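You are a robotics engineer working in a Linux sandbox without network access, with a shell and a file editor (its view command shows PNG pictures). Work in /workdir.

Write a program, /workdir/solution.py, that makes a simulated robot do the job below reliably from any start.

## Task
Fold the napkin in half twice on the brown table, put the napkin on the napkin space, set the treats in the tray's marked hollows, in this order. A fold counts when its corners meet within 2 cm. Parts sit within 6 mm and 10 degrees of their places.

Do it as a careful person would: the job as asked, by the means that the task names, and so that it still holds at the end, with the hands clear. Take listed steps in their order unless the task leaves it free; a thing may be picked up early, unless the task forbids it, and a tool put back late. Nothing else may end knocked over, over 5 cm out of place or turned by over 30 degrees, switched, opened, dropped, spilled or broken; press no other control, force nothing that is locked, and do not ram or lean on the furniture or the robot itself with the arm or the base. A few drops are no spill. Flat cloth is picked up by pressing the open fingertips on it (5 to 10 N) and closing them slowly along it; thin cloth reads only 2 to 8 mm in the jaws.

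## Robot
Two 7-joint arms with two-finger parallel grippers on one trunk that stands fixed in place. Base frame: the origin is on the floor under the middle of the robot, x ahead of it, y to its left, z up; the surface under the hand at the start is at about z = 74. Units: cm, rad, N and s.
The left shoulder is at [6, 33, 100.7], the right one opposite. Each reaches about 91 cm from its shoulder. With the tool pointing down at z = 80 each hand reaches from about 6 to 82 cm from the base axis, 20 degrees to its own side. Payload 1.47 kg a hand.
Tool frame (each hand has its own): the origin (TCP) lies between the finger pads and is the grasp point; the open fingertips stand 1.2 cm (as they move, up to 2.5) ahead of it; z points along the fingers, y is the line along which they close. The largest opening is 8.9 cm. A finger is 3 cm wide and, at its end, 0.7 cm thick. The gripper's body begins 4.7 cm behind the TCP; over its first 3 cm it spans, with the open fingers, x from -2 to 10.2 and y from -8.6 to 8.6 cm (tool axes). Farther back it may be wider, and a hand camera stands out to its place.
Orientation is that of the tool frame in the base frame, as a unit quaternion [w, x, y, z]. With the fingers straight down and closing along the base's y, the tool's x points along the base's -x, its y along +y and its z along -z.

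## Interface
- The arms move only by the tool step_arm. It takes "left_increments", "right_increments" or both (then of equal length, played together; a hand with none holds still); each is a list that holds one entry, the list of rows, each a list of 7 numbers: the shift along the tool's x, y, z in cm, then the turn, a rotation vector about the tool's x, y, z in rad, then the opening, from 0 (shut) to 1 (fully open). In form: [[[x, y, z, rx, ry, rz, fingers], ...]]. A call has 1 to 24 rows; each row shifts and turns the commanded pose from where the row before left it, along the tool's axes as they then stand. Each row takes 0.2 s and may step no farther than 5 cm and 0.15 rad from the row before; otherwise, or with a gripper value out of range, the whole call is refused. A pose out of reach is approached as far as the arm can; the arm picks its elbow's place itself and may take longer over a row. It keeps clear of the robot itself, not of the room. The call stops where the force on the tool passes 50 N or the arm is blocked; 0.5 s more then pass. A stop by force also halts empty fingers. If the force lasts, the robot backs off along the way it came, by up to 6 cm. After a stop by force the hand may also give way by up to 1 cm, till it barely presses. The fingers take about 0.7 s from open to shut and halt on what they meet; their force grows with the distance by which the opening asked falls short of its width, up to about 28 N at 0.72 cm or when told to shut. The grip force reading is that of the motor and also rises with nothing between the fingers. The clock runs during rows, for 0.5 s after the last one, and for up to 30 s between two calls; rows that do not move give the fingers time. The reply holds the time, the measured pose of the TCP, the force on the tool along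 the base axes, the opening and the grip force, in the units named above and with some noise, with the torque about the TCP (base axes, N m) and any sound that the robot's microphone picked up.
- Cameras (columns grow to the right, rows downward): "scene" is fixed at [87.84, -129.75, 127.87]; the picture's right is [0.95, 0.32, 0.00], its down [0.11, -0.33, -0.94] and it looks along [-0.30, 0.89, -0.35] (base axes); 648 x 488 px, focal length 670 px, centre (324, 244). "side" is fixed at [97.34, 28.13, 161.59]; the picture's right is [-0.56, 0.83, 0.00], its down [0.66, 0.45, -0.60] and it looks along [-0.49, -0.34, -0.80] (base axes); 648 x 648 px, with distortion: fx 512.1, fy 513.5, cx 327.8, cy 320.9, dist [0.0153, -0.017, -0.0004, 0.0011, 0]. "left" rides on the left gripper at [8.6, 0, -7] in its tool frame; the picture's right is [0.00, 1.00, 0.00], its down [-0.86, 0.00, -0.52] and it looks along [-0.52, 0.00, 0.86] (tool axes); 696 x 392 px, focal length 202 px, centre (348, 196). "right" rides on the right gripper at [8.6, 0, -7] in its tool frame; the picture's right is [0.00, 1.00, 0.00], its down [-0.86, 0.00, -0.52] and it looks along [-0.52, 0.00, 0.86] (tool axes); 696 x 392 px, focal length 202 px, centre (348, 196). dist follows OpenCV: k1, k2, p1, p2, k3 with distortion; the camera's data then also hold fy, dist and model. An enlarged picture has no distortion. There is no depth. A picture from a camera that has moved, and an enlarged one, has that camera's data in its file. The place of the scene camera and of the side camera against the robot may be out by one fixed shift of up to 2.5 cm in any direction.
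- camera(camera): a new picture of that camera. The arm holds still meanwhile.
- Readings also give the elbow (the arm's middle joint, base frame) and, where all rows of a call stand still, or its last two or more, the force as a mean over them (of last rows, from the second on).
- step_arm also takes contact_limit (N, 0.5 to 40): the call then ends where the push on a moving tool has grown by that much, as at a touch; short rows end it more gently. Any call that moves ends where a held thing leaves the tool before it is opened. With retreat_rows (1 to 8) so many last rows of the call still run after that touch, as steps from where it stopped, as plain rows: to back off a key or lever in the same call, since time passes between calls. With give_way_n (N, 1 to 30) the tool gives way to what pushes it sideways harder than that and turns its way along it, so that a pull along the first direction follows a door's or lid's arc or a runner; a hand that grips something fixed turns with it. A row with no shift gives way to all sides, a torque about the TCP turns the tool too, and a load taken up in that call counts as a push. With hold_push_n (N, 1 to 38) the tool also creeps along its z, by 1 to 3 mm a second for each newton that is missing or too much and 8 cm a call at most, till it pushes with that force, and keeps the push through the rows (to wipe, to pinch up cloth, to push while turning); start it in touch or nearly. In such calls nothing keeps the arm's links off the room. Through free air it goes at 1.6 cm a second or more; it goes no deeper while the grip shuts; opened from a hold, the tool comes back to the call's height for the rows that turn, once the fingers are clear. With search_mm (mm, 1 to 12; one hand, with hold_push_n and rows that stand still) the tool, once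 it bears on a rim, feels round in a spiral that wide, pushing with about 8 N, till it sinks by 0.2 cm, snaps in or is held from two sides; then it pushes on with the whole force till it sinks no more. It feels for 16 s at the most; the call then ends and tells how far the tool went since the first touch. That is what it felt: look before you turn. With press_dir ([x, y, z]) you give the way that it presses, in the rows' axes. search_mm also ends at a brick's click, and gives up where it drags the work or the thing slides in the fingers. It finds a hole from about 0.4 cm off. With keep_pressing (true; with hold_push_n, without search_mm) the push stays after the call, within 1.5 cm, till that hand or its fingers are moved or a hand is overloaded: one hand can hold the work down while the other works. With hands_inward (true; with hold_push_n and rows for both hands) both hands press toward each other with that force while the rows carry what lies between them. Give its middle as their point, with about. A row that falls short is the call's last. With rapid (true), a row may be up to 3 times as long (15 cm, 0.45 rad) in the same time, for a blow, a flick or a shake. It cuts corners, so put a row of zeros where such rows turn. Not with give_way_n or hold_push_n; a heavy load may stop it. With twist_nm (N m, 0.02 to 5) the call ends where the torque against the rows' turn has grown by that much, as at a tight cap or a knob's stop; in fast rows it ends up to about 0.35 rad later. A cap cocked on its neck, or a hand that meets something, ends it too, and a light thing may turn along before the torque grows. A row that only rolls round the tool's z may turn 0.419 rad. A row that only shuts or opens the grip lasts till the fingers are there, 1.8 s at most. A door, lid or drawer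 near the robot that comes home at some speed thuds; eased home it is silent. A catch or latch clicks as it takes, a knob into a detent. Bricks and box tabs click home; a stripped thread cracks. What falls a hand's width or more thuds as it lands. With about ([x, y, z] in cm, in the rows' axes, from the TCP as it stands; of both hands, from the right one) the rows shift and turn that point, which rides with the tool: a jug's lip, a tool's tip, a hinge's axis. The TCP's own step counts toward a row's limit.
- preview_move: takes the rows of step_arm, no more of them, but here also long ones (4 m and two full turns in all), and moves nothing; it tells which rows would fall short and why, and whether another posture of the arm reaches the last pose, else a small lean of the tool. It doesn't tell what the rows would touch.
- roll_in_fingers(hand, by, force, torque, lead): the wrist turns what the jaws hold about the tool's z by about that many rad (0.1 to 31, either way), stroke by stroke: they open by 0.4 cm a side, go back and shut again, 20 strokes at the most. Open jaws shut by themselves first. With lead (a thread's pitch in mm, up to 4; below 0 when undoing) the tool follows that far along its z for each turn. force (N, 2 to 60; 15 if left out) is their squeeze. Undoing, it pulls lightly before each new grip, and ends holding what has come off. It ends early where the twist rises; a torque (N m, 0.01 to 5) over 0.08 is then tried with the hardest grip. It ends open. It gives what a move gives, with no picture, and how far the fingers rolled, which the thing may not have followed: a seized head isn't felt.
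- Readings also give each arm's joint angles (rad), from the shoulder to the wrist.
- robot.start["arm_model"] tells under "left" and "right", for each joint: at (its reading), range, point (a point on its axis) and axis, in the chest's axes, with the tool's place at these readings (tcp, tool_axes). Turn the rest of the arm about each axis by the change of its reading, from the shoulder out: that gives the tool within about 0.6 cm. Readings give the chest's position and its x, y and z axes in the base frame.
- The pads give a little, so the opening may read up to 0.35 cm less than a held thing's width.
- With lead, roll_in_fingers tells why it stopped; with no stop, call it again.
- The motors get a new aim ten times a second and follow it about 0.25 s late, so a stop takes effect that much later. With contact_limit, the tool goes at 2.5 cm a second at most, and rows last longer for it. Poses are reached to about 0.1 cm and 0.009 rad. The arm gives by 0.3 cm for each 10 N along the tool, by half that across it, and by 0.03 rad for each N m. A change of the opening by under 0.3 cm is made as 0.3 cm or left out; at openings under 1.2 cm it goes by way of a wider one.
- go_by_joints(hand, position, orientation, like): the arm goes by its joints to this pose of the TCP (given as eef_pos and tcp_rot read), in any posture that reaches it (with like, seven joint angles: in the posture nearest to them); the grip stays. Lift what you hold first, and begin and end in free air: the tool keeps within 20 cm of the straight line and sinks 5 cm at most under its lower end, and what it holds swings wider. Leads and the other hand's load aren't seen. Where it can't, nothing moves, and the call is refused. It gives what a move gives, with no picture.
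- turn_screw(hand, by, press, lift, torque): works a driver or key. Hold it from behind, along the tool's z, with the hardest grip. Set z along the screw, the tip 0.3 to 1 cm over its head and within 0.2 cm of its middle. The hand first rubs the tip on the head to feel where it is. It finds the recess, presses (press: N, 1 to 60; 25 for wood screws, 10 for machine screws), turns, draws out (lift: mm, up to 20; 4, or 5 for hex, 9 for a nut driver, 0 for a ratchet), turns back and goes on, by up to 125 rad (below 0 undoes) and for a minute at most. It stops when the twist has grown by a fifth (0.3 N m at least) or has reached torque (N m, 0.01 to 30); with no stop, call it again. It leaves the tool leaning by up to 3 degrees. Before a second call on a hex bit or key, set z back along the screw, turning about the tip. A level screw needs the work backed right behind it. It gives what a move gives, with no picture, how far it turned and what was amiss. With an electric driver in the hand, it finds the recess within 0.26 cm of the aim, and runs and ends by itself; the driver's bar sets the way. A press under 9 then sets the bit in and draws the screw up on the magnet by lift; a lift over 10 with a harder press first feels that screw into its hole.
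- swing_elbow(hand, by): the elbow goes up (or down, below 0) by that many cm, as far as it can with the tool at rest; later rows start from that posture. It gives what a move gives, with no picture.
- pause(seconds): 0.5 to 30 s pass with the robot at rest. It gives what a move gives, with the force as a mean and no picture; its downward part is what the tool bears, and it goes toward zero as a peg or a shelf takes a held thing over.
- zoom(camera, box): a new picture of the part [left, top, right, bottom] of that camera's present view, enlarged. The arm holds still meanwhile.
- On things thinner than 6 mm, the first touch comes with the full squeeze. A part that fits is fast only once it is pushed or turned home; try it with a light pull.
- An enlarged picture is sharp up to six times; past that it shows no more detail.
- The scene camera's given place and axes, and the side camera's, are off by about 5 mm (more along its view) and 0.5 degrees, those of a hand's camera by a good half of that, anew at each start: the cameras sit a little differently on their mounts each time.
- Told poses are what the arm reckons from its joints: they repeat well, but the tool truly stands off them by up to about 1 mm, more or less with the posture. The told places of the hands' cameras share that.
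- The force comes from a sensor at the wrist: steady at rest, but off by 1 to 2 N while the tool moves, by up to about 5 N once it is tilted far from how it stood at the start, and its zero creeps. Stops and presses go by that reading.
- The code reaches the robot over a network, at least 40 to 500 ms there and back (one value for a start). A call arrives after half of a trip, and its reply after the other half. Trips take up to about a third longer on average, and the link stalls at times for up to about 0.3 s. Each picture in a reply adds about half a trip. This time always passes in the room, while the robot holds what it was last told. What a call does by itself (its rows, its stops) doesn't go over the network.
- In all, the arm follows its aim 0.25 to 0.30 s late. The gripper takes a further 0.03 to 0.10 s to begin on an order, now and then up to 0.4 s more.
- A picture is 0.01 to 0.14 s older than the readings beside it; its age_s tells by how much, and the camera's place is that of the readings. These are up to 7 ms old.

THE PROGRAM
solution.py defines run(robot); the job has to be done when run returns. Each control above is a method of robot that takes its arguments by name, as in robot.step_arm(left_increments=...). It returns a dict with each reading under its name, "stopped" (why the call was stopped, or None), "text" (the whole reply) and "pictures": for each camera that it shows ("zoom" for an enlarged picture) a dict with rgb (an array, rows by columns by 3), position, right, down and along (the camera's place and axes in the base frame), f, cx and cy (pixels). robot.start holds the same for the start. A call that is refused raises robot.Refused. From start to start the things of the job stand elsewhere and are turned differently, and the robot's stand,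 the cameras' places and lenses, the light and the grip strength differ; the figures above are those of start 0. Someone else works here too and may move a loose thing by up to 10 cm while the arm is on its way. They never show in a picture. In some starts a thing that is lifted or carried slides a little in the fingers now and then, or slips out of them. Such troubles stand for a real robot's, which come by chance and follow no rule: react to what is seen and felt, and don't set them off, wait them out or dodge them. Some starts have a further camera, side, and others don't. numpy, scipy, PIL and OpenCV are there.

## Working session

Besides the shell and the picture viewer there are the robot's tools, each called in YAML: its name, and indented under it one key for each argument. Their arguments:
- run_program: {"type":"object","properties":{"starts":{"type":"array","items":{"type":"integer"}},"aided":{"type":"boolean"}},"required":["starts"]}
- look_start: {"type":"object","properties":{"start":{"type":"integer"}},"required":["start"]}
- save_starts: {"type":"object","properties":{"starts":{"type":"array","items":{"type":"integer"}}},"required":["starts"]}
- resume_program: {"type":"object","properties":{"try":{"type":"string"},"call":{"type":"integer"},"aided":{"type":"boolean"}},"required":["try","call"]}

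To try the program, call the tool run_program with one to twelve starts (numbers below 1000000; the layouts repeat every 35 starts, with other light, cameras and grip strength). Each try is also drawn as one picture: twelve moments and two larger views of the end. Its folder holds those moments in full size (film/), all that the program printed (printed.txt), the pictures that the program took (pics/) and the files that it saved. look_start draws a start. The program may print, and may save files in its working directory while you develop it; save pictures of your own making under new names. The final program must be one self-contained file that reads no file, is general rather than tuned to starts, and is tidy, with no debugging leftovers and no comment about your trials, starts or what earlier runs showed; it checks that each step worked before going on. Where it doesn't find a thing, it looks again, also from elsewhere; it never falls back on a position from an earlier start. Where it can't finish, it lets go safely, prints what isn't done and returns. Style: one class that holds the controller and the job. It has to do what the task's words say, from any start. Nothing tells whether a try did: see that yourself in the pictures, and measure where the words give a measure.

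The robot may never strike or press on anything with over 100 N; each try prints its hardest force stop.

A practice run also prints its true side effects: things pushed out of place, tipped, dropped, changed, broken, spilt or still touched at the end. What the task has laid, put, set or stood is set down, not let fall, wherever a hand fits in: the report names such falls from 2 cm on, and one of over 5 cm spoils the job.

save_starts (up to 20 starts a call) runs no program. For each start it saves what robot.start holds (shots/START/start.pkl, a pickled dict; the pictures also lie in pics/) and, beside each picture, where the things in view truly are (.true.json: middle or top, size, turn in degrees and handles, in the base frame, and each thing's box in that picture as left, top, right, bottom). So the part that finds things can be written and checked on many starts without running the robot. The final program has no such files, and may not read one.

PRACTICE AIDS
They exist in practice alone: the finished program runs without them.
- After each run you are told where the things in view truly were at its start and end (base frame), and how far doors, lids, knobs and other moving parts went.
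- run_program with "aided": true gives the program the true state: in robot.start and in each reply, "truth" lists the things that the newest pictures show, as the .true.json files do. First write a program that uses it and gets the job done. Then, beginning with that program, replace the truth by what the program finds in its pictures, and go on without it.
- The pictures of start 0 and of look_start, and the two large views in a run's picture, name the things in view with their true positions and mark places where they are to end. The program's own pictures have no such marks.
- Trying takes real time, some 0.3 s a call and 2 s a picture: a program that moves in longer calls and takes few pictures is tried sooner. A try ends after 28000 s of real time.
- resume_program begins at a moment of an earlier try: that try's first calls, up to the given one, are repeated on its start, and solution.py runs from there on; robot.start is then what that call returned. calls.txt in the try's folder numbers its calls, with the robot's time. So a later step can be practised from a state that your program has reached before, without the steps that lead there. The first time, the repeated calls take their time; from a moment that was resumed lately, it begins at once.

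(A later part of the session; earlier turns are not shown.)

run_program:
  starts: [280,284,285,287,297,299,315,319,320,322,332,334]
  aided: true

```text
start 280: the program ran to its end; ended at 129 s after 45 calls; force stops 0; side effects: none; picture: runs/039_start280/film.png
truly, at the start (base frame, cm): napkin middle [50.6, 17.4, 74.2], its own corners [[34.8, 33.2, 74.0], [34.2, 2.1, 74.0], [66.2, 1.1, 74.1], [66.8, 33.1, 74.0]], 100% lying open; brown table top [66.0, -5.0, 74.0], turned -90.0 degrees; napkin space top [47.1, -22.0, 74.8], turned -94.0 degrees; wooden treat tray middle [46.5, -31.1, 74.9], turned -94.0 degrees; small milk bottle middle [65.7, -58.3, 79.2], turned 145.0 degrees; mince pie middle [78.3, -30.0, 75.4], turned -69.0 degrees; small orange middle [68.8, -30.3, 76.2], turned 134.0 degrees; small apple middle [78.0, -13.7, 76.4], turned -91.0 degrees; carrot middle [64.8, -11.9, 75.1], turned 25.0 degrees
truly, at the end (base frame, cm): napkin middle [45.7, -21.3, 75.2], its own corners [[52.1, -29.3, 74.9], [52.3, -29.1, 74.9], [51.6, -28.8, 74.8], [52.0, -28.4, 75.0]], 21% lying open; brown table top [66.0, -5.0, 74.0], turned -90.0 degrees; napkin space top [47.1, -22.0, 74.8], turned -94.0 degrees; wooden treat tray middle [46.5, -31.1, 74.9], turned -94.0 degrees; small milk bottle middle [65.7, -58.3, 79.2], turned 145.0 degrees; mince pie middle [78.3, -30.0, 75.4], turned -69.0 degrees; small orange middle [68.8, -30.3, 76.2], turned 134.0 degrees; small apple middle [78.0, -13.7, 76.4], turned -91.0 degrees; carrot middle [64.8, -11.9, 75.1], turned 25.0 degrees
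0 strip 0.5 square 0.6 square 0.6 tray 0.9

start 284: the program ran to its end; ended at 112 s after 45 calls; force stops 0; side effects: none; picture: runs/039_start284/film.png
truly, at the start (base frame, cm): napkin middle [47.6, 19.6, 74.2], its own corners [[37.4, 39.5, 74.0], [27.4, 10.0, 74.0], [57.5, -0.6, 74.1], [67.8, 29.7, 74.0]], 100% lying open; brown table top [61.0, -5.0, 74.0], turned -90.0 degrees; napkin space top [41.6, -18.1, 74.8], turned -90.0 degrees; wooden treat tray middle [41.6, -27.2, 74.9], turned -90.0 degrees; small milk bottle middle [67.2, -25.6, 79.2], turned 177.0 degrees; mince pie middle [73.5, -44.6, 75.4], turned 123.0 degrees; small orange middle [60.3, -48.5, 76.2], turned 57.0 degrees; small apple middle [58.7, -37.7, 76.4], turned -168.0 degrees; carrot middle [69.2, -11.1, 75.1], turned 17.0 degrees
truly, at the end (base frame, cm): napkin middle [40.9, -18.6, 75.3], its own corners [[47.2, -26.9, 75.2], [46.5, -27.1, 74.8], [47.0, -25.9, 74.8], [46.5, -26.6, 75.2]], 22% lying open; brown table top [61.0, -5.0, 74.0], turned -90.0 degrees; napkin space top [41.6, -18.1, 74.8], turned -90.0 degrees; wooden treat tray middle [41.6, -27.2, 74.9], turned -90.0 degrees; small milk bottle middle [67.2, -25.6, 79.2], turned 177.0 degrees; mince pie middle [73.5, -44.6, 75.4], turned 123.0 degrees; small orange middle [60.3, -48.5, 76.2], turned 57.0 degrees; small apple middle [58.7, -37.7, 76.4], turned -168.0 degrees; carrot middle [69.2, -11.1, 75.1], turned 17.0 degrees
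0 strip 0.5 square 0.9 square 0.9 tray 1.3

start 285: the program ran to its end; ended at 114 s after 45 calls; force stops 0; side effects: none; picture: runs/039_start285/film.png
truly, at the start (base frame, cm): napkin middle [58.3, 21.1, 74.2], its own corners [[47.5, 40.7, 74.0], [38.4, 11.0, 74.0], [68.8, 1.2, 74.1], [78.2, 31.7, 74.0]], 100% lying open; brown table top [71.0, -5.0, 74.0], turned -90.0 degrees; napkin space top [52.2, -12.9, 74.8], turned -90.0 degrees; wooden treat tray middle [52.3, -22.0, 74.9], turned -90.0 degrees; small milk bottle middle [65.3, -48.9, 79.2], turned -101.0 degrees; mince pie middle [85.8, -33.3, 75.4], turned -131.0 degrees; small orange middle [77.8, -24.0, 76.2], turned -39.0 degrees; small apple middle [67.6, -60.7, 76.4], turned 44.0 degrees; carrot middle [68.9, -15.4, 75.1], turned -10.0 degrees
truly, at the end (base frame, cm): napkin middle [50.6, -12.3, 75.4], its own corners [[57.5, -19.8, 75.0], [56.6, -20.1, 75.1], [56.5, -19.8, 74.8], [56.5, -20.2, 75.1]], 20% lying open; brown table top [71.0, -5.0, 74.0], turned -90.0 degrees; napkin space top [52.2, -12.9, 74.8], turned -90.0 degrees; wooden treat tray middle [52.3, -22.0, 74.9], turned -90.0 degrees; small milk bottle middle [65.3, -48.9, 79.2], turned -101.0 degrees; mince pie middle [85.8, -33.3, 75.4], turned -131.0 degrees; small orange middle [77.8, -24.0, 76.2], turned -39.0 degrees; small apple middle [67.6, -60.7, 76.4], turned 44.0 degrees; carrot middle [68.9, -15.4, 75.1], turned -10.0 degrees
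0 strip 0.5 square 1.5 square 1.5 tray 1.1

start 287: the program ran to its end; ended at 113 s after 46 calls; force stops 0; side effects: none; picture: runs/039_start287/film.png
truly, at the start (base frame, cm): napkin middle [56.4, 20.9, 74.2], its own corners [[35.8, 29.6, 74.0], [47.0, 0.6, 74.0], [77.0, 11.8, 74.1], [65.4, 41.6, 74.0]], 100% lying open; brown table top [66.0, -5.0, 74.0], turned -90.0 degrees; napkin space top [44.4, -21.4, 74.8], turned -87.0 degrees; wooden treat tray middle [44.8, -30.5, 74.9], turned -87.0 degrees; small milk bottle middle [65.6, -55.0, 79.2], turned 137.0 degrees; mince pie middle [64.4, -28.0, 75.4], turned -146.0 degrees; small orange middle [66.1, -45.3, 76.2], turned 88.0 degrees; small apple middle [81.1, -13.1, 76.4], turned 45.0 degrees; carrot middle [69.7, -16.3, 75.1], turned -17.0 degrees
truly, at the end (base frame, cm): napkin middle [43.0, -21.2, 75.3], its own corners [[50.0, -29.2, 74.8], [50.8, -28.1, 74.8], [50.1, -29.0, 74.8], [48.3, -28.5, 75.0]], 22% lying open; brown table top [66.0, -5.0, 74.0], turned -90.0 degrees; napkin space top [44.4, -21.4, 74.8], turned -87.0 degrees; wooden treat tray middle [44.8, -30.5, 74.9], turned -87.0 degrees; small milk bottle middle [65.6, -55.0, 79.2], turned 137.0 degrees; mince pie middle [64.4, -28.0, 75.4], turned -146.0 degrees; small orange middle [66.1, -45.3, 76.2], turned 88.0 degrees; small apple middle [81.1, -13.1, 76.4], turned 45.0 degrees; carrot middle [69.7, -16.3, 75.1], turned -17.0 degrees
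0 strip 0.4 square 1.4 square 1.4 tray 2.5

start 297: the program ran to its end; ended at 113 s after 46 calls; force stops 0; side effects: none; picture: runs/039_start297/film.png
truly, at the start (base frame, cm): napkin middle [51.4, 19.6, 74.2], its own corners [[35.4, 35.3, 74.0], [35.2, 4.2, 74.0], [67.2, 3.5, 74.1], [67.4, 35.5, 74.0]], 100% lying open; brown table top [61.0, -5.0, 74.0], turned -90.0 degrees; napkin space top [44.2, -21.9, 74.8], turned -89.0 degrees; wooden treat tray middle [44.4, -31.1, 74.9], turned -89.0 degrees; small milk bottle middle [69.4, -26.7, 79.2], turned -13.0 degrees; mince pie middle [74.9, -14.7, 75.4], turned 24.0 degrees; small orange middle [72.7, -51.7, 76.2], turned -154.0 degrees; small apple middle [76.5, -5.8, 76.4], turned 55.0 degrees; carrot middle [62.2, -12.5, 75.1], turned 17.0 degrees
truly, at the end (base frame, cm): napkin middle [42.5, -21.4, 75.3], its own corners [[49.6, -28.9, 75.0], [49.1, -28.8, 74.8], [46.0, -29.2, 74.8], [48.6, -28.7, 75.1]], 21% lying open; brown table top [61.0, -5.0, 74.0], turned -90.0 degrees; napkin space top [44.2, -21.9, 74.8], turned -89.0 degrees; wooden treat tray middle [44.4, -31.1, 74.9], turned -89.0 degrees; small milk bottle middle [69.4, -26.7, 79.2], turned -13.0 degrees; mince pie middle [74.9, -14.7, 75.4], turned 24.0 degrees; small orange middle [72.7, -51.7, 76.2], turned -154.0 degrees; small apple middle [76.5, -5.8, 76.4], turned 55.0 degrees; carrot middle [62.2, -12.5, 75.1], turned 17.0 degrees
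0 strip 0.5 square 1.3 square 1.3 tray 3.6

start 299: the program ran to its end; ended at 130 s after 46 calls; force stops 0; side effects: none; picture: runs/039_start299/film.png
truly, at the start (base frame, cm): napkin middle [50.7, 19.2, 74.2], its own corners [[36.7, 36.6, 74.0], [32.8, 5.7, 74.0], [64.5, 1.4, 74.1], [68.4, 33.1, 74.0]], 100% lying open; brown table top [66.0, -5.0, 74.0], turned -90.0 degrees; napkin space top [44.4, -23.8, 74.8], turned -89.0 degrees; wooden treat tray middle [44.5, -32.9, 74.9], turned -89.0 degrees; small milk bottle middle [76.9, -34.1, 79.2], turned 73.0 degrees; mince pie middle [61.7, -23.9, 75.4], turned 23.0 degrees; small orange middle [65.7, -55.6, 76.2], turned -86.0 degrees; small apple middle [75.5, -19.9, 76.4], turned 20.0 degrees; carrot middle [68.3, -8.1, 75.1], turned 3.0 degrees
truly, at the end (base frame, cm): napkin middle [43.2, -23.6, 75.4], its own corners [[50.9, -30.5, 74.8], [50.7, -30.7, 74.8], [49.9, -30.5, 74.8], [49.8, -30.1, 75.3]], 21% lying open; brown table top [66.0, -5.0, 74.0], turned -90.0 degrees; napkin space top [44.4, -23.8, 74.8], turned -89.0 degrees; wooden treat tray middle [44.5, -32.9, 74.9], turned -89.0 degrees; small milk bottle middle [76.9, -34.1, 79.2], turned 73.0 degrees; mince pie middle [61.7, -23.9, 75.4], turned 23.0 degrees; small orange middle [65.7, -55.6, 76.2], turned -86.0 degrees; small apple middle [75.5, -19.9, 76.4], turned 20.0 degrees; carrot middle [68.3, -8.1, 75.1], turned 3.0 degrees
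0 strip 0.4 square 1.1 square 1.1 tray 1.2

start 315: the program ran to its end; ended at 121 s after 45 calls; force stops 0; side effects: none; picture: runs/039_start315/film.png
truly, at the start (base frame, cm): napkin middle [50.6, 17.4, 74.2], its own corners [[34.8, 33.2, 74.0], [34.2, 2.1, 74.0], [66.2, 1.1, 74.1], [66.8, 33.1, 74.0]], 100% lying open; brown table top [66.0, -5.0, 74.0], turned -90.0 degrees; napkin space top [47.1, -22.0, 74.8], turned -94.0 degrees; wooden treat tray middle [46.5, -31.1, 74.9], turned -94.0 degrees; small milk bottle middle [65.7, -58.3, 79.2], turned 145.0 degrees; mince pie middle [78.3, -30.0, 75.4], turned -69.0 degrees; small orange middle [68.8, -30.3, 76.2], turned 134.0 degrees; small apple middle [78.0, -13.7, 76.4], turned -91.0 degrees; carrot middle [64.8, -11.9, 75.1], turned 25.0 degrees
truly, at the end (base frame, cm): napkin middle [47.0, -21.8, 75.4], its own corners [[38.8, -28.5, 74.9], [40.0, -28.9, 74.9], [39.6, -28.9, 74.8], [39.8, -27.9, 75.0]], 21% lying open; brown table top [66.0, -5.0, 74.0], turned -90.0 degrees; napkin space top [47.1, -22.0, 74.8], turned -94.0 degrees; wooden treat tray middle [46.5, -31.1, 74.9], turned -94.0 degrees; small milk bottle middle [65.7, -58.3, 79.2], turned 145.0 degrees; mince pie middle [78.3, -30.0, 75.4], turned -69.0 degrees; small orange middle [68.8, -30.3, 76.2], turned 134.0 degrees; small apple middle [78.0, -13.7, 76.4], turned -91.0 degrees; carrot middle [64.8, -11.9, 75.1], turned 25.0 degrees
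1 strip 0.6 square 1.2 square 1.2 tray 1.3

start 319: the program ran to its end; ended at 114 s after 45 calls; force stops 0; side effects: none; picture: runs/039_start319/film.png
truly, at the start (base frame, cm): napkin middle [47.6, 19.6, 74.2], its own corners [[37.4, 39.5, 74.0], [27.4, 10.0, 74.0], [57.5, -0.6, 74.1], [67.8, 29.7, 74.0]], 100% lying open; brown table top [61.0, -5.0, 74.0], turned -90.0 degrees; napkin space top [41.6, -18.1, 74.8], turned -90.0 degrees; wooden treat tray middle [41.6, -27.2, 74.9], turned -90.0 degrees; small milk bottle middle [67.2, -25.6, 79.2], turned 177.0 degrees; mince pie middle [73.5, -44.6, 75.4], turned 123.0 degrees; small orange middle [60.3, -48.5, 76.2], turned 57.0 degrees; small apple middle [58.7, -37.7, 76.4], turned -168.0 degrees; carrot middle [69.2, -11.1, 75.1], turned 17.0 degrees
truly, at the end (base frame, cm): napkin middle [41.6, -18.4, 75.4], its own corners [[34.6, -26.2, 74.8], [35.5, -26.5, 74.8], [34.8, -25.5, 74.8], [35.8, -25.7, 75.1]], 21% lying open; brown table top [61.0, -5.0, 74.0], turned -90.0 degrees; napkin space top [41.6, -18.1, 74.8], turned -90.0 degrees; wooden treat tray middle [41.6, -27.2, 74.9], turned -90.0 degrees; small milk bottle middle [67.2, -25.6, 79.2], turned 177.0 degrees; mince pie middle [73.5, -44.6, 75.4], turned 123.0 degrees; small orange middle [60.3, -48.5, 76.2], turned 57.0 degrees; small apple middle [58.7, -37.7, 76.4], turned -168.0 degrees; carrot middle [69.2, -11.1, 75.1], turned 17.0 degrees
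1 strip 0.5 square 1.0 square 1.0 tray 1.3

start 320: the program ran to its end; ended at 103 s after 45 calls; force stops 0; side effects: none; picture: runs/039_start320/film.png
truly, at the start (base frame, cm): napkin middle [58.3, 21.1, 74.2], its own corners [[47.5, 40.7, 74.0], [38.4, 11.0, 74.0], [68.8, 1.2, 74.1], [78.2, 31.7, 74.0]], 100% lying open; brown table top [71.0, -5.0, 74.0], turned -90.0 degrees; napkin space top [52.2, -12.9, 74.8], turned -90.0 degrees; wooden treat tray middle [52.3, -22.0, 74.9], turned -90.0 degrees; small milk bottle middle [65.3, -48.9, 79.2], turned -101.0 degrees; mince pie middle [85.8, -33.3, 75.4], turned -131.0 degrees; small orange middle [77.8, -24.0, 76.2], turned -39.0 degrees; small apple middle [67.6, -60.7, 76.4], turned 44.0 degrees; carrot middle [68.9, -15.4, 75.1], turned -10.0 degrees
truly, at the end (base frame, cm): napkin middle [52.1, -12.8, 75.4], its own corners [[45.9, -20.1, 75.2], [44.6, -19.4, 75.2], [45.0, -20.3, 74.8], [45.1, -19.2, 75.6]], 21% lying open; brown table top [71.0, -5.0, 74.0], turned -90.0 degrees; napkin space top [52.2, -12.9, 74.8], turned -90.0 degrees; wooden treat tray middle [52.3, -22.0, 74.9], turned -90.0 degrees; small milk bottle middle [65.3, -48.9, 79.2], turned -101.0 degrees; mince pie middle [85.8, -33.3, 75.4], turned -131.0 degrees; small orange middle [77.8, -24.0, 76.2], turned -39.0 degrees; small apple middle [67.6, -60.7, 76.4], turned 44.0 degrees; carrot middle [68.9, -15.4, 75.1], turned -10.0 degrees
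1 strip 0.3 square 1.1 square 1.1 tray 1.5

start 322: the program ran to its end; ended at 121 s after 45 calls; force stops 0; side effects: none; picture: runs/039_start322/film.png
truly, at the start (base frame, cm): napkin middle [56.4, 20.9, 74.2], its own corners [[35.8, 29.6, 74.0], [47.0, 0.6, 74.0], [77.0, 11.8, 74.1], [65.4, 41.6, 74.0]], 100% lying open; brown table top [66.0, -5.0, 74.0], turned -90.0 degrees; napkin space top [44.4, -21.4, 74.8], turned -87.0 degrees; wooden treat tray middle [44.8, -30.5, 74.9], turned -87.0 degrees; small milk bottle middle [65.6, -55.0, 79.2], turned 137.0 degrees; mince pie middle [64.4, -28.0, 75.4], turned -146.0 degrees; small orange middle [66.1, -45.3, 76.2], turned 88.0 degrees; small apple middle [81.1, -13.1, 76.4], turned 45.0 degrees; carrot middle [69.7, -16.3, 75.1], turned -17.0 degrees
truly, at the end (base frame, cm): napkin middle [44.1, -21.4, 75.6], its own corners [[37.6, -29.1, 75.5], [38.3, -29.4, 75.2], [37.4, -29.3, 75.4], [37.4, -27.9, 75.4]], 20% lying open; brown table top [66.0, -5.0, 74.0], turned -90.0 degrees; napkin space top [44.4, -21.4, 74.8], turned -87.0 degrees; wooden treat tray middle [44.8, -30.5, 74.9], turned -87.0 degrees; small milk bottle middle [65.6, -55.0, 79.2], turned 137.0 degrees; mince pie middle [64.4, -28.0, 75.4], turned -146.0 degrees; small orange middle [66.1, -45.3, 76.2], turned 88.0 degrees; small apple middle [81.1, -13.1, 76.4], turned 45.0 degrees; carrot middle [69.7, -16.3, 75.1], turned -17.0 degrees
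1 strip 0.7 square 1.2 square 1.2 tray 1.8

start 332: the program ran to its end; ended at 104 s after 45 calls; force stops 0; side effects: none; picture: runs/039_start332/film.png
truly, at the start (base frame, cm): napkin middle [51.4, 19.6, 74.2], its own corners [[35.4, 35.3, 74.0], [35.2, 4.2, 74.0], [67.2, 3.5, 74.1], [67.4, 35.5, 74.0]], 100% lying open; brown table top [61.0, -5.0, 74.0], turned -90.0 degrees; napkin space top [44.2, -21.9, 74.8], turned -89.0 degrees; wooden treat tray middle [44.4, -31.1, 74.9], turned -89.0 degrees; small milk bottle middle [69.4, -26.7, 79.2], turned -13.0 degrees; mince pie middle [74.9, -14.7, 75.4], turned 24.0 degrees; small orange middle [72.7, -51.7, 76.2], turned -154.0 degrees; small apple middle [76.5, -5.8, 76.4], turned 55.0 degrees; carrot middle [62.2, -12.5, 75.1], turned 17.0 degrees
truly, at the end (base frame, cm): napkin middle [44.0, -22.4, 75.4], its own corners [[36.8, -29.9, 75.7], [36.8, -29.0, 75.5], [37.6, -30.0, 75.6], [36.7, -28.9, 75.7]], 22% lying open; brown table top [61.0, -5.0, 74.0], turned -90.0 degrees; napkin space top [44.2, -21.9, 74.8], turned -89.0 degrees; wooden treat tray middle [44.4, -31.1, 74.9], turned -89.0 degrees; small milk bottle middle [69.4, -26.7, 79.2], turned -13.0 degrees; mince pie middle [74.9, -14.7, 75.4], turned 24.0 degrees; small orange middle [72.7, -51.7, 76.2], turned -154.0 degrees; small apple middle [76.5, -5.8, 76.4], turned 55.0 degrees; carrot middle [62.2, -12.5, 75.1], turned 17.0 degrees
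1 strip 0.4 square 1.0 square 1.0 tray 1.4

start 334: the program ran to its end; ended at 122 s after 44 calls; force stops 0; side effects: none; picture: runs/039_start334/film.png
truly, at the start (base frame, cm): napkin middle [50.7, 19.2, 74.2], its own corners [[36.7, 36.6, 74.0], [32.8, 5.7, 74.0], [64.5, 1.4, 74.1], [68.5, 33.1, 74.0]], 100% lying open; brown table top [66.0, -5.0, 74.0], turned -90.0 degrees; napkin space top [44.4, -23.8, 74.8], turned -89.0 degrees; wooden treat tray middle [44.5, -33.0, 74.9], turned -89.0 degrees; small milk bottle middle [76.9, -34.1, 79.2], turned 73.0 degrees; mince pie middle [61.7, -24.0, 75.4], turned 23.0 degrees; small orange middle [65.6, -55.6, 76.2], turned -86.0 degrees; small apple middle [75.4, -19.9, 76.4], turned 20.0 degrees; carrot middle [68.3, -8.2, 75.1], turned 3.0 degrees
truly, at the end (base frame, cm): napkin middle [44.3, -24.0, 75.3], its own corners [[37.2, -31.5, 74.9], [36.8, -30.1, 74.9], [36.8, -31.5, 74.8], [37.0, -30.3, 75.0]], 21% lying open; brown table top [66.0, -5.0, 74.0], turned -90.0 degrees; napkin space top [44.4, -23.8, 74.8], turned -89.0 degrees; wooden treat tray middle [44.5, -33.0, 74.9], turned -89.0 degrees; small milk bottle middle [76.9, -34.1, 79.2], turned 73.0 degrees; mince pie middle [61.7, -24.0, 75.4], turned 23.0 degrees; small orange middle [65.6, -55.6, 76.2], turned -86.0 degrees; small apple middle [75.4, -19.9, 76.4], turned 20.0 degrees; carrot middle [68.3, -8.2, 75.1], turned 3.0 degrees
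1 strip 0.8 square 1.3 square 1.3 tray 1.5
```

```bash
cd /workdir && cat src/c_camera.py src/d_napkin_vision.py src/e_thing_vision.py src/f_survey.py
```

```text
    # ------------------------------------------------------------- cameras

    def projection(self, picture, mount=None):
        """3 x 4 camera matrix of a hand's picture, with the camera's mounting error taken out."""
        mount = self.mount[picture['hand']] if mount is None else mount
        told = np.array([picture['right'], picture['down'], picture['along']])
        axes = Rotation.from_rotvec(mount[3:]).as_matrix() @ told
        lens = np.array([[picture['f'], 0, picture['cx'] - 0.5], [0, picture['f'], picture['cy'] - 0.5], [0, 0, 1]])
        return lens @ np.c_[axes, -axes @ (picture['position'] + told.T @ mount[:3])]

    def pixels(self, picture, points, mount=None):
        matrix = self.projection(picture, mount)
        seen = np.asarray(points) @ matrix[:, :3].T + matrix[:, 3]
        return seen[..., :2] / seen[..., 2:]

    def on_plane(self, picture, pixels, z):
        matrix = self.projection(picture)
        inverse = np.linalg.inv(matrix[:, :3])
        eye = -inverse @ matrix[:, 3]
        pixels = np.asarray(pixels, float)
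        rays = np.concatenate([pixels, np.ones_like(pixels[..., :1])], axis=-1) @ inverse.T
        return eye + rays * (z - eye[2]) / rays[..., 2:]

    def shoot(self, hand, target, radius):
        """Enlarged picture of a ball of this radius round the target, from where the hand is."""
        position, axes = self.pose(hand)
        corners = target + radius * np.array([heading(a) for a in range(0, 360, 30)])
        x, y, z = ((corners - position) @ axes - CAMERA_IN_TOOL).T
        depth = np.maximum(0.856 * z - 0.517 * x, 1)
        lens = self.robot.start['pictures'][hand]
        size = np.array(lens['rgb'].shape[1::-1])
        seen = lens['f'] * np.c_[y, -0.856 * x - 0.517 * z] / depth[:, None] + [lens['cx'], lens['cy']]
        low, high = np.clip(seen.min(0), 0, size), np.clip(seen.max(0), 0, size)
        extent = size * np.clip(np.max((high - low) / size), 1 / 6, 1)
        low = np.clip((low + high - extent) / 2, 0, size - extent)
        reply = self.call('zoom', camera=hand, box=np.r_[low, low + extent].round().astype(int).tolist())
        return dict(reply['pictures']['zoom'], hand=hand)

    def viewpoint(self, hand, target, distance, swing=0.):
        """Pose from which the camera sees the target; swing turns the camera round from the far side."""
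        out = self.outward(hand, target)
        overhead = leaning(out + swing + 180, 14) @ pointing_down(out + swing)
        for lean in range(0, 50, 4):
            axes = leaning(out + 180, lean) @ overhead
            position = target - axes @ (distance * CLEAR_RAY + CAMERA_IN_TOOL)
            if self.spare_reach(hand, position, axes) > 2:
                break
        return position, axes

    def look(self, hand, target, radius, distance, swing=0.):
        self.travel(hand, *self.viewpoint(hand, target, distance, swing))
        return self.shoot(hand, target, radius)

    def sample(self, picture, points, blur=0.):
        """Colours at a 2-D array of places, smoothed over about blur cm; NaN outside the picture."""
        image = picture['rgb'].astype(np.float32)
        sigma = blur * picture['f'] / np.linalg.norm(points.reshape(-1, 3).mean(0) - picture['position'])
        if sigma > 0.3:
            image = cv2.GaussianBlur(image, (0, 0), sigma)
        return cv2.remap(image, self.pixels(picture, points).astype(np.float32), None, cv2.INTER_LINEAR,
                         borderValue=(np.nan,) * 3)

    def top_view(self, picture, centre, angle, half, scale):
        """The picture laid flat on the centre's level: rows run along the bearing, columns to its left."""
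        along, across = (np.arange(-round(h * scale), round(h * scale) + 1) / scale for h in half)
        places = centre + along[:, None, None] * heading(angle) + across[None, :, None] * heading(angle + 90)
        return self.sample(picture, places, 0.4 / scale), places

    # ------------------------------------------------------ seeing the napkin

    def find_napkin(self, picture, size, near, radius, angles):
        """Middle and bearing of the napkin's top layer of this size, on the level of near, or None."""
        along, across = (np.arange(-side / 2 - 1, side / 2 + 1.1, 0.4) for side in size)
        template = plaid(along - (NAPKIN - size[0]) / 2, across + (NAPKIN - size[1]) / 2)
        template[np.abs(along) > size[0] / 2] = template[:, np.abs(across) > size[1] / 2] = 0.2
        fits = []
        for angle in angles:
            view, places = self.top_view(picture, near, angle, np.divide(size, 2) + 1 + radius, 2.5)
            score, index = best_match(redness(view), template)
            fits.append((score, place_of(places, index), angle))
        score, middle, angle = max(fits, key=lambda fit: fit[0])
        self.note('napkin', size, score, middle, angle)
        return (middle, angle) if score > 0.5 else None

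    def stray_cloth(self, picture, middle, angle, size):
        """Area of the red cloth that shows more than a fold's tolerance outside the top layer."""
        view, places = self.top_view(picture, middle, angle, np.divide(size, 2) + 3, 5)
        red, beyond = redness(view), outside(places, middle, angle, size)
        limit = (np.nanpercentile(red[beyond < 0], 75) + np.nanmedian(red[beyond > 2])) / 2
        return np.sum(red[beyond > 2] > limit) / 25

    def crossing(self, picture, near, angle, slack=1.3):
        """The crossing of two bands that lies near a place, on that place's level, or None."""
        steps = np.arange(-2, 2.01, 0.1)
        view, places = self.top_view(picture, near, angle, (2 + slack,) * 2, 10)
        score, index = best_match(redness(view), plaid(steps, steps))
        found = place_of(places, index)
        whole = not np.isnan(view[tuple(slice(max(0, round(i) - 18), round(i) + 19) for i in index)]).any()
        return found if score > 0.7 and whole and np.abs(index / 10 - 2 - slack).max() < slack - 0.05 else None

    def calibrate(self, hand, pictures, middle, angle):
        """Find how a hand's camera truly sits on its mount, from several views of the plaid."""
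        grid = np.array([middle + PITCH * (i * heading(angle) + k * heading(angle + 90))
                         for i in range(-2, 3) for k in range(-2, 3)])
        sightings = []
        for picture in pictures:
            found = [self.crossing(picture, place, angle) for place in grid]
            seen = [n for n, place in enumerate(found) if place is not None]
            if len(seen) >= 6:
                sightings.append((picture, seen, self.pixels(picture, [found[n] for n in seen])))

        def residuals(values):
            mount, offsets = values[:6] * MOUNT_ERROR, values[6:].reshape(-1, 3)
            parts = [values[:6], (offsets / [20, 20, 0.05]).ravel()]
            for picture, seen, pixels in sightings:
                weight = np.linalg.norm(picture['position'] - middle) / picture['f'] / 0.03
                parts.append((self.pixels(picture, (grid + offsets)[seen], mount) - pixels).ravel() * weight)
            return np.concatenate(parts)

        fit = optimize.least_squares(residuals, np.zeros(6 + grid.size), method='lm')
        fit = optimize.least_squares(residuals, fit.x, loss='soft_l1', x_scale='jac', max_nfev=30)
        if len(sightings) < 3 or np.median(np.abs(fit.fun)) > 2 or np.abs(fit.x[:6]).max() > 5:
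            return False
        self.mount[hand] = fit.x[:6] * MOUNT_ERROR
        return True

    # -------------------------------------------- seeing the tray and treats

    def candidates(self, picture, outline, feature, near, radius, angles):
        """Likely (score, centre, bearing) of an outline within a radius of a place, the best first."""
        scale = 3
        reach = int(np.ceil(np.linalg.norm(outline[:, :2], axis=1).max() * scale)) + 1
        view, places = self.top_view(picture, near, 0, (radius + reach / scale,) * 2, scale)
        slope = np.stack([ndimage.gaussian_filter(feature(view), 0.9, order=o, truncate=3) for o in ((1, 0), (0, 1))], -1)
        slope = np.nan_to_num(slope / np.sqrt((slope ** 2).sum(-1, keepdims=True) + (0.15 / scale) ** 2))
        scores = []
        for angle in angles:
            kernel = np.zeros((2 * reach + 1, 2 * reach + 1, 2), np.float32)
            cells = np.round(placed(outline, 0, angle)[:, :2] * scale).astype(int) + reach
            np.add.at(kernel, tuple(cells.T), placed(outline[:, 2:], 0, angle)[:, :2] / len(outline))
            scores.append(cv2.matchTemplate(slope.astype(np.float32), kernel, cv2.TM_CCORR))
        best, turned = np.max(scores, axis=0), np.argmax(scores, axis=0)
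        peaks = np.argwhere((best == ndimage.maximum_filter(best, 2 * scale + 1)) & (best > 0.25))
        found = [(best[r, c], places[r + reach, c + reach], angles[turned[r, c]]) for r, c in peaks]
        return sorted(found, key=lambda one: -one[0])[:40]

    def snap(self, picture, outline, feature, centre, angle):
        """Fit an outline to the edges near it; gives the share of it that is seen, the centre and the bearing."""
        leverage = outline[:, 0] * outline[:, 3] - outline[:, 1] * outline[:, 2]
        for span in (0.7, 0.4, 0.3):
            offsets = np.arange(-span, span + 0.01, 0.025)
            normals = placed(outline[:, 2:], 0, angle)
            lines = placed(outline, centre, angle)[:, None] + offsets[:, None] * normals[:, None]
            rise = np.gradient(feature(self.sample(picture, lines, 0.06)), 0.025, axis=1)
            in_view = max(np.isfinite(rise).all(1).sum(), 0.6 * len(outline))
            rise = ndimage.gaussian_filter1d(np.nan_to_num(rise), 2, axis=1)
            gaps, strength = offsets[rise.argmax(1)], np.clip(rise.max(1) / 0.6, 0, 1) ** 2
            effect = np.c_[normals[:, :2], leverage, np.ones(len(outline))]
            change, weight = np.zeros(4), strength
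            for tolerance in (0.4, 0.2, 0.1, 0.07, 0.07):
                change = np.linalg.solve(effect.T * weight @ effect + 0.05 * np.eye(4), effect.T * weight @ gaps)
                weight = strength / (1 + ((gaps - effect @ change) / tolerance) ** 2)
            centre, angle = centre + at(change, 0), angle + np.degrees(change[2])
        seen = (np.abs(gaps - effect @ change) < 0.15) & (strength > 0.15)
        return seen.sum() / in_view * (abs(change[3]) < 0.2), centre, angle

    def find_tray(self, picture, near, radius):
        """Enter the tray's place if the picture shows it; the treats that sit in it go along."""
        outline = np.concatenate([TRAY_FRAME] + [HOLLOWS[name] for name in HOLLOWS if name not in self.seated])
        angles = self.tray[1] + np.arange(-36, 37, 2.) if self.tray else np.arange(0, 360, 2.)
        found = self.candidates(picture, outline, brightness, at(near, TRAY_TOP), radius, angles)
        fits = [self.snap(picture, outline, brightness, centre, angle + flip)
                for _, centre, angle in found[:3] for flip in ((0,) if self.tray else (0, 180))]
        share, *tray = max(fits, key=lambda fit: fit[0], default=(0,))
        self.note('tray', share, self.tray and tray and (tray[0] - self.tray[0], tray[1] - self.tray[1]))
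        if share > 0.5:
            self.tray = tuple(tray)
            for name in self.seated:
                self.treats[name] = self.hollow(name, TRAY_FLOOR + TREATS[name].level), self.tray[1] + 90
        return share > 0.5

    def looks_like(self, picture, name, centre, angle):
        """Whether the colours within a found outline are those of the treat."""
        treat = TREATS[name]
        if name == 'pie':
            star, filling = ([centre + r * heading(angle + a + 72 * n) for n in range(5)] for r, a in ((0.8, 0), (1.6, 36)))
            light, dark = np.median(self.sample(picture, np.array([star, filling]))[..., 1], axis=1)
            return dark < 0.62 * light
        if name == 'milk':
            red, green, blue = self.sample(picture, placed(ring(2.2)[None], centre - 5.2 * UP, 0))[0].T
            if np.mean((blue > 0.55 * red) & (green > 0.7 * red) & (green > 70)) < 0.4:
                return False
        inside = placed(np.array([0.35, 0.55, 0.75])[:, None, None] * treat.outline[:, :2], centre, angle)
        red, green, blue = self.sample(picture, inside).T
        if name == 'orange' and np.percentile(red, 10) < 0.55 * np.median(red):
            return False
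        tint = (green - blue) / np.maximum(red - blue, 1)
        return np.mean((red > 1.6 * blue) & (treat.tint[0] < tint) & (tint < treat.tint[1])) > 0.55

    def find_treat(self, picture, name, near, radius, floor=TABLE, allowed=lambda place: True):
        """(centre, bearing) of a treat that stands on the given floor near a place, or None."""
        treat, fits = TREATS[name], []
        near = at(near, floor + treat.level)
        for feature in treat.features:
            found = self.candidates(picture, treat.outline, feature, near, radius, treat.turns)
            for score, centre, angle in [one for one in found if one[0] > treat.least and allowed(one[1])][:6]:
                if self.looks_like(picture, name, centre, angle):
                    share, centre, angle = self.snap(picture, treat.outline, feature, centre, angle)
                    if share > 0.65:
                        fits.append((score + share, centre, angle))
        return max(fits, key=lambda fit: fit[0])[1:] if fits else None

    def on_tray(self, point):
        return outside(point, *self.tray, TRAY_SIZE) < 0

    def on_bare_table(self, point):
        return not self.on_tray(point) and outside(point, *self.napkin) > 1

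    def note_treats(self, picture, near):
        """Enter the treats that a wide view shows on the bare table; gives their names."""
        found = {name: self.find_treat(picture, name, near, 45, allowed=self.on_bare_table)
                 for name in TREATS if name not in self.seated}
        found = {name: place for name, place in found.items() if place}
        self.treats.update(found)
        return set(found)

    # ---------------------------------------------------------- looking round

    def survey(self):
        """Find the napkin, the tray and the treats, and calibrate both hand cameras on the napkin."""
        self.park('right')
        for x, y in (52, 22), (45, 40), (62, 5), (45, -5):
            left_view = self.look('left', np.array([x, y, TABLE]), 30, 56)
            napkin = self.find_napkin(left_view, OPEN, np.array([x, y, TABLE]), 28, range(135, 225, 2))
            if napkin:
                break
        else:
            raise Failed('I cannot find the napkin')
        for hand in HANDS:
            if hand == 'right':
                self.park('left')
            for attempt in range(3):
                middle, angle = napkin
                sideways = heading(self.outward(hand, middle) + 90)
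                views = []
                for shift, distance, swing in (-7, 42, -90), (0, 30, 0), (7, 42, 90), (-8, 48, 20):
                    self.travel(hand, *self.viewpoint(hand, middle + shift * sideways, distance + 2 * attempt, swing))
                    views.append(self.shoot(hand, middle, 19))
                if self.calibrate(hand, views, middle, angle):
                    break
                view = self.look(hand, middle, 30, 50)
                napkin = self.find_napkin(view, OPEN, middle, 15, range(135, 225, 2)) or napkin
        for x, y in (52, -25), (45, -45), (45, -5), (65, -25):
            right_view = self.look('right', np.array([x, y, TABLE]), 30, 56)
            if self.find_tray(right_view, (x, y), 32):
                break
        else:
            raise Failed('I cannot find the tray')
        self.napkin = *napkin, OPEN
        self.note_treats(right_view, (x + 10, y))
        self.refresh(list(TREATS))
        things = np.r_[placed(rectangle(*OPEN), *napkin), self.things()]
        self.bounds = things[:, :2].min(0), things[:, :2].max(0)

    def view_tray(self, along=0., distance=44):
        """Look at the tray afresh, aiming this far along it from its middle; gives the picture."""
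        for farther, swing in (0, 0), (10, 40), (14, -40):
            target = placed((along, 0), *self.tray)
            view = self.look('right', target, 0.6 * (distance + farther), distance + farther, swing)
            if self.find_tray(view, self.tray[0], 12 + farther):
                return view
        raise Failed('I cannot find the tray any more')

    def hollow(self, name, z):
        return at(placed(TREATS[name].hollow, *self.tray), z)

    def obstacles(self, but=None):
        return np.concatenate([np.zeros((0, 3))] + [surface(name, *place) for name, place in self.treats.items()
                                                    if name != but])


    def things(self):
        return np.r_[self.obstacles(), placed(rectangle(*TRAY_SIZE)[::3], *self.tray)]
```

```bash
cd /workdir && cat src/g_cloth.py src/i_job.py
```

```text
    # ---------------------------------------------------------------- napkin

    def see_napkin(self):
        """Look where the napkin lies, and that it lies as neatly as it should; gives its middle and bearing."""
        near, angle, size = self.napkin
        for farther, swing in (0, 0), (10, 40), (16, -40):
            view = self.look('right', near, 0.4 * size[0] + 12 + farther, 0.5 * size[0] + 24 + farther, swing)
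            found = self.find_napkin(view, size, near, 12, angle + np.arange(-30, 31, 2.))
            self.note('stray', found and self.stray_cloth(view, *found, size))
            if found and (size == OPEN or self.stray_cloth(view, *found, size) < 3):
                self.napkin = *found, size
                self.note_treats(view, found[0])
                return found
        raise Failed('I do not see the napkin lie flat with its corners together')

    def hindrance(self, waypoints, patches, things):
        """How badly these poses, and these patches (middle, bearing, size) of cloth, fit the arms and the things."""
        total = sum(max(0, 1.3 - outside(things, *patch).min(initial=99)) for patch in patches)
        for waypoint in waypoints:
            for hand, (position, axes, _) in waypoint.items():
                total += 2 * self.strain(hand, position, axes) + max(0, 2 - clearance(position, axes, 5, things))
        return total

    def plan_fold(self, fold, middle, toward):
        """The (end, direction, lean) that suits this fold and the step after it best."""
        hold, things, (low, high) = fold.hold, self.things(), self.bounds
        size = hold.length + hold.drag + hold.tail + 5, fold.size[1] + 1.5

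        def plan(values):
            return at(values, TABLE), values[2], np.clip(values[3], 0, fold.lean)

        def cost(values):
            end, direction, lean = plan(values)
            steps = laying(hold, middle, toward, end, direction, lean)[::2]
            poses = [on_crease(hold, *step) for step in steps + leaving(*steps[-1])[-2:]]
            laid, bed = (end - distance * heading(direction) for distance in (fold.behind, size[0] / 2 - 3))
            rim = placed(rectangle(*size), bed, direction)
            if fold.result == STRIP:
                poses += [on_crease(SECOND_FOLD.hold, laid + z * UP, direction + 90) for z in (0, 14)]
            else:
                poses += [scooping(laid, direction, 9, 4, rise) for rise in (0, 3)]
                rim = np.r_[rim, [laid + 11.5 * heading(direction)]]
            patches = [(tip, turned, (7, size[1])) for tip, turned, _ in steps[1:4]] + [(bed, direction, size)] * 4
            overhang = max(0, low[0] - rim[:, 0].min(), (rim[:, :2] - high).max())
            unusual = ((direction - fold.direction) / 20) ** 2 + ((values[3] - fold.lean) / 22) ** 2
            return self.hindrance(poses, patches, things) + 4 * overhang + unusual + apart(end, HANDY) / 30

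        fits, spread = [], np.r_[np.zeros((1, 4)), np.diag([-6, 8, 12, -8])]
        for place, share in (HANDY, 1), (middle[:2], 0.4):
            first = np.array([*place, fold.direction, share * fold.lean])
            fits.append(optimize.minimize(cost, first, method='Nelder-Mead',
                                          options=dict(initial_simplex=first + spread, xatol=0.3, fatol=0.03)))
        best = min(fits, key=lambda fit: fit.fun)
        self.note('plan', best.fun, best.x, best.nfev)
        return plan(best.x)

    def reaching(self, hold, *step):
        """Waypoint on a crease, with the right hand leant outward as far as its reach needs."""
        for more in range(0, 15, 2):
            waypoint = on_crease(hold._replace(splay=dict(hold.splay, right=hold.splay['right'] + more)), *step)
            if self.spare_reach('right', *waypoint['right'][:2]) > 0.9:
                break
        return waypoint

    def aim(self, fold, hands):
        """Hover over the fold line and give each hand's pose on it as its own camera sees it, or None."""
        hold, (middle, toward, _) = fold.hold, self.napkin
        hover = self.reaching(hold._replace(half=max(hold.half, 11)), middle + 13 * UP, toward, 0, fold.opening)
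        if not all([self.travel(hand, *hover[hand]) for hand in hands]):
            return None
        poses = {}
        for hand in hands:
            mark = placed((0, fold.marks[hand]), middle, toward)
            view = self.shoot(hand, mark, 18)
            whole, seen = self.find_napkin(view, fold.size, middle, 11, [toward]), self.crossing(view, mark, toward, 2.2)
            self.note('mark', hand, None if seen is None else (seen, seen - mark))
            if seen is None or whole and abs((whole[0] - middle) @ heading(toward)) > 3:
                return None
            along, across = (seen - mark) @ np.c_[heading(toward), heading(toward + 90)]
            offset = np.add(fold.offsets[hand], (along, np.clip(across, -0.7, 0.7)))
            poses[hand] = self.reaching(hold, placed(offset, middle, toward), toward)[hand]
        return poses

    def pinch(self, poses, opening):
        """Press the open fingertips on the cloth and close them slowly along it."""
        sunk = tip_ahead(0) - tip_ahead(opening) - 0.9
        self.follow([{hand: (position + sunk * axes[:, 2] + z * UP, axes, opening)
                      for hand, (position, axes, _) in poses.items()} for z in (5, 0)])
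        for _ in range(4):
            count = int(max(self.width(hand) for hand in poses) / 0.8) + 3
            shares = np.r_[np.ones(3), np.linspace(1, 0, count + 1), 0, 0]
            rows = {hand + '_increments': [[[0] * 6 + [share * min(self.width(hand) / FULL_OPENING, 1)] for share in shares]]
                    for hand in poses}
            if not self.call('step_arm', hold_push_n=7, **rows)['stopped']:
                break
        self.opening.update(dict.fromkeys(poses, 0.))
        self.note('pinch', [(hand, self.width(hand)) for hand in poses])

    def take_up(self, fold):
        """Pinch the fold line with both hands; a hand that misses a layer aims afresh and tries again."""
        missed = HANDS
        for attempt in range(3):
            if not (poses := self.aim(fold, missed)):
                break
            self.pinch(poses, min(fold.opening + 0.4 * attempt, FULL_OPENING))
            missed = [hand for hand in HANDS if not fold.least <= self.width(hand) < 1]
            if not missed:
                return True
            self.open_hands(missed)
        if holding := [hand for hand in HANDS if hand not in missed]:
            self.open_hands(holding)
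        return False

    def open_hands(self, hands):
        poses = {hand: self.pose(hand) for hand in hands}
        self.follow([{hand: (position + z * UP, axes, opening) for hand, (position, axes) in poses.items()}
                     for z, opening in ((0.3, 1.5), (0.3, 3), (0.3, 4.5), (6, 4.5))])

    def lead(self, hold, steps):
        """Take held cloth through these steps, going on after a stop for as long as it stays in the jaws."""
        route = [self.reaching(hold, *step) for step in steps]
        for _ in range(3):
            if self.follow(route, step=2.2) or min(self.width(hand) for hand in hold.splay) < 0.05:
                break
            here = self.pose('right')[0]
            route = route[np.argmin([np.linalg.norm(waypoint['right'][0] - here) for waypoint in route]):]

    def lay(self, hold, steps):
        self.lead(hold, steps[:10])
        self.lead(hold, steps[10:])
        self.follow([self.reaching(hold, *step) for step in leaving(*steps[-1])])

    def fold(self, fold):
        """Lift the napkin by its middle line, so that it hangs double, and lay it down again."""
        for _ in range(4):
            middle, toward = self.napkin[:2]
            end, direction, lean = self.plan_fold(fold, middle, toward)
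            if self.take_up(fold):
                left, right = (position + tip_ahead(0) * axes[:, 2] for position, axes in map(self.pose, HANDS))
                hold = fold.hold._replace(half=apart(left, right) / 2)
                self.lay(hold, laying(hold, (left + right) / 2, toward, end, direction, lean))
                self.napkin = end - fold.behind * heading(direction), direction + fold.quarter, fold.result
            self.park('left')
            self.see_napkin()
            if self.napkin[2] == fold.result:
                return
        raise Failed('I cannot get hold of the napkin')

    def plan_transfer(self, start, toward):
        """Steps that take the hanging napkin to its space, along the side of the tray that suits best."""
        space, treats, plans = at(placed(NAPKIN_SPACE, *self.tray), TRAY_FLOOR), self.obstacles(), []
        for direction in 135 + wrap(self.tray[1] - 135, 180), 135 + wrap(self.tray[1] - 45, 180):
            end = placed((4.6, -0.55), space, direction)
            path = laying(CARRYING, start, toward, end, direction, 25)[1:8]
            under = np.min([outside(treats, tip, turned, (8, 18)) for tip, turned, _ in path], axis=0) < 1
            height = treats[under, 2].max(initial=TRAY_TOP) + CARRYING.length + 2.5
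            steps = laying(CARRYING, start, toward, end, direction, 25, height)
            cost = self.hindrance([on_crease(CARRYING, *step) for step in steps[::2]], [(*steps[9][:2], (7, 17))], treats)
            plans.append((cost + abs(direction - toward) / 200, steps))
        self.note('transfer', [(cost, steps[-1][1], steps[0][0][2]) for cost, steps in plans])
        return min(plans, key=lambda plan: plan[0])[1]

    def scoop(self, depth):
        """Slide one finger under the second crease and shut the other on it; True if all layers are in the jaws."""
        middle, toward = self.napkin[:2]
        if not self.travel('right', *scooping(middle, toward, 9, 4, 12)['right']):
            return False
        self.follow([scooping(middle, toward, 9, 4, rise) for rise in (4, 0)])
        self.follow([scooping(middle, toward, 8 - depth, opening) for opening in (*np.linspace(4, 0, 9), 0, 0)], step=0.7)
        self.note('scoop', self.width('right'))
        if self.width('right') > 0.175:
            return True
        self.follow([scooping(middle, toward, 8 - depth, opening) for opening in (1, 2, 3)]
                    + [scooping(middle, toward, 10, 3, rise) for rise in (0.5, 10)], step=2)
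        return False

    def move_napkin(self):
        """Put the folded napkin on its space."""
        for attempt in range(4):
            self.view_tray()
            middle, toward = self.see_napkin()
            depth = 3.2 + 0.4 * attempt
            if self.scoop(depth):
                break
        else:
            raise Failed('I cannot get hold of the folded napkin')
        steps = self.plan_transfer(placed((-2, 0), middle, toward), toward)
        self.lead(CARRYING, [(middle + 8 * UP, toward, 0), steps[0]])
        self.lay(CARRYING, steps)
        self.napkin = at(placed(NAPKIN_SPACE, *self.tray), TRAY_FLOOR + 0.2), steps[-1][1], SQUARE
        self.see_napkin()


    # ------------------------------------------------------------------- job

    def withdraw(self, hand):
        """Set down whatever a hand still holds, and take it clear of the table."""
        if 0.05 < self.width(hand) and self.opening[hand] < self.width(hand) and self.now[hand + '_finger_force'] > 1.5:
            self.move(hand, at(self.pose(hand)[0], TABLE + 3), step=0.5, contact_limit=5)
            self.set_opening(hand, np.linspace(self.width(hand), min(self.width(hand) + 3, FULL_OPENING), 5))
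        self.park(hand)

    def work(self):
        steps = {'look round': self.survey,
                 'fold the napkin in half': lambda: self.fold(FIRST_FOLD),
                 'fold it in half again': lambda: self.fold(SECOND_FOLD),
                 'put it on the napkin space': self.move_napkin,
                 'set the treats in their hollows': self.set_treats}
        for number, step in enumerate(steps.values()):
            try:
                step()
            except (Failed, self.robot.Refused) as trouble:
                print(f"{trouble}. Not done: {'; '.join(list(steps)[number:])}.")
                break
        else:
            print('The napkin lies folded on its space and all treats sit in their hollows.')
        for hand in HANDS:
            self.withdraw(hand)

    def note(self, *a):
        pass


def run(robot):
    TreatTrayJob(robot).work()
```

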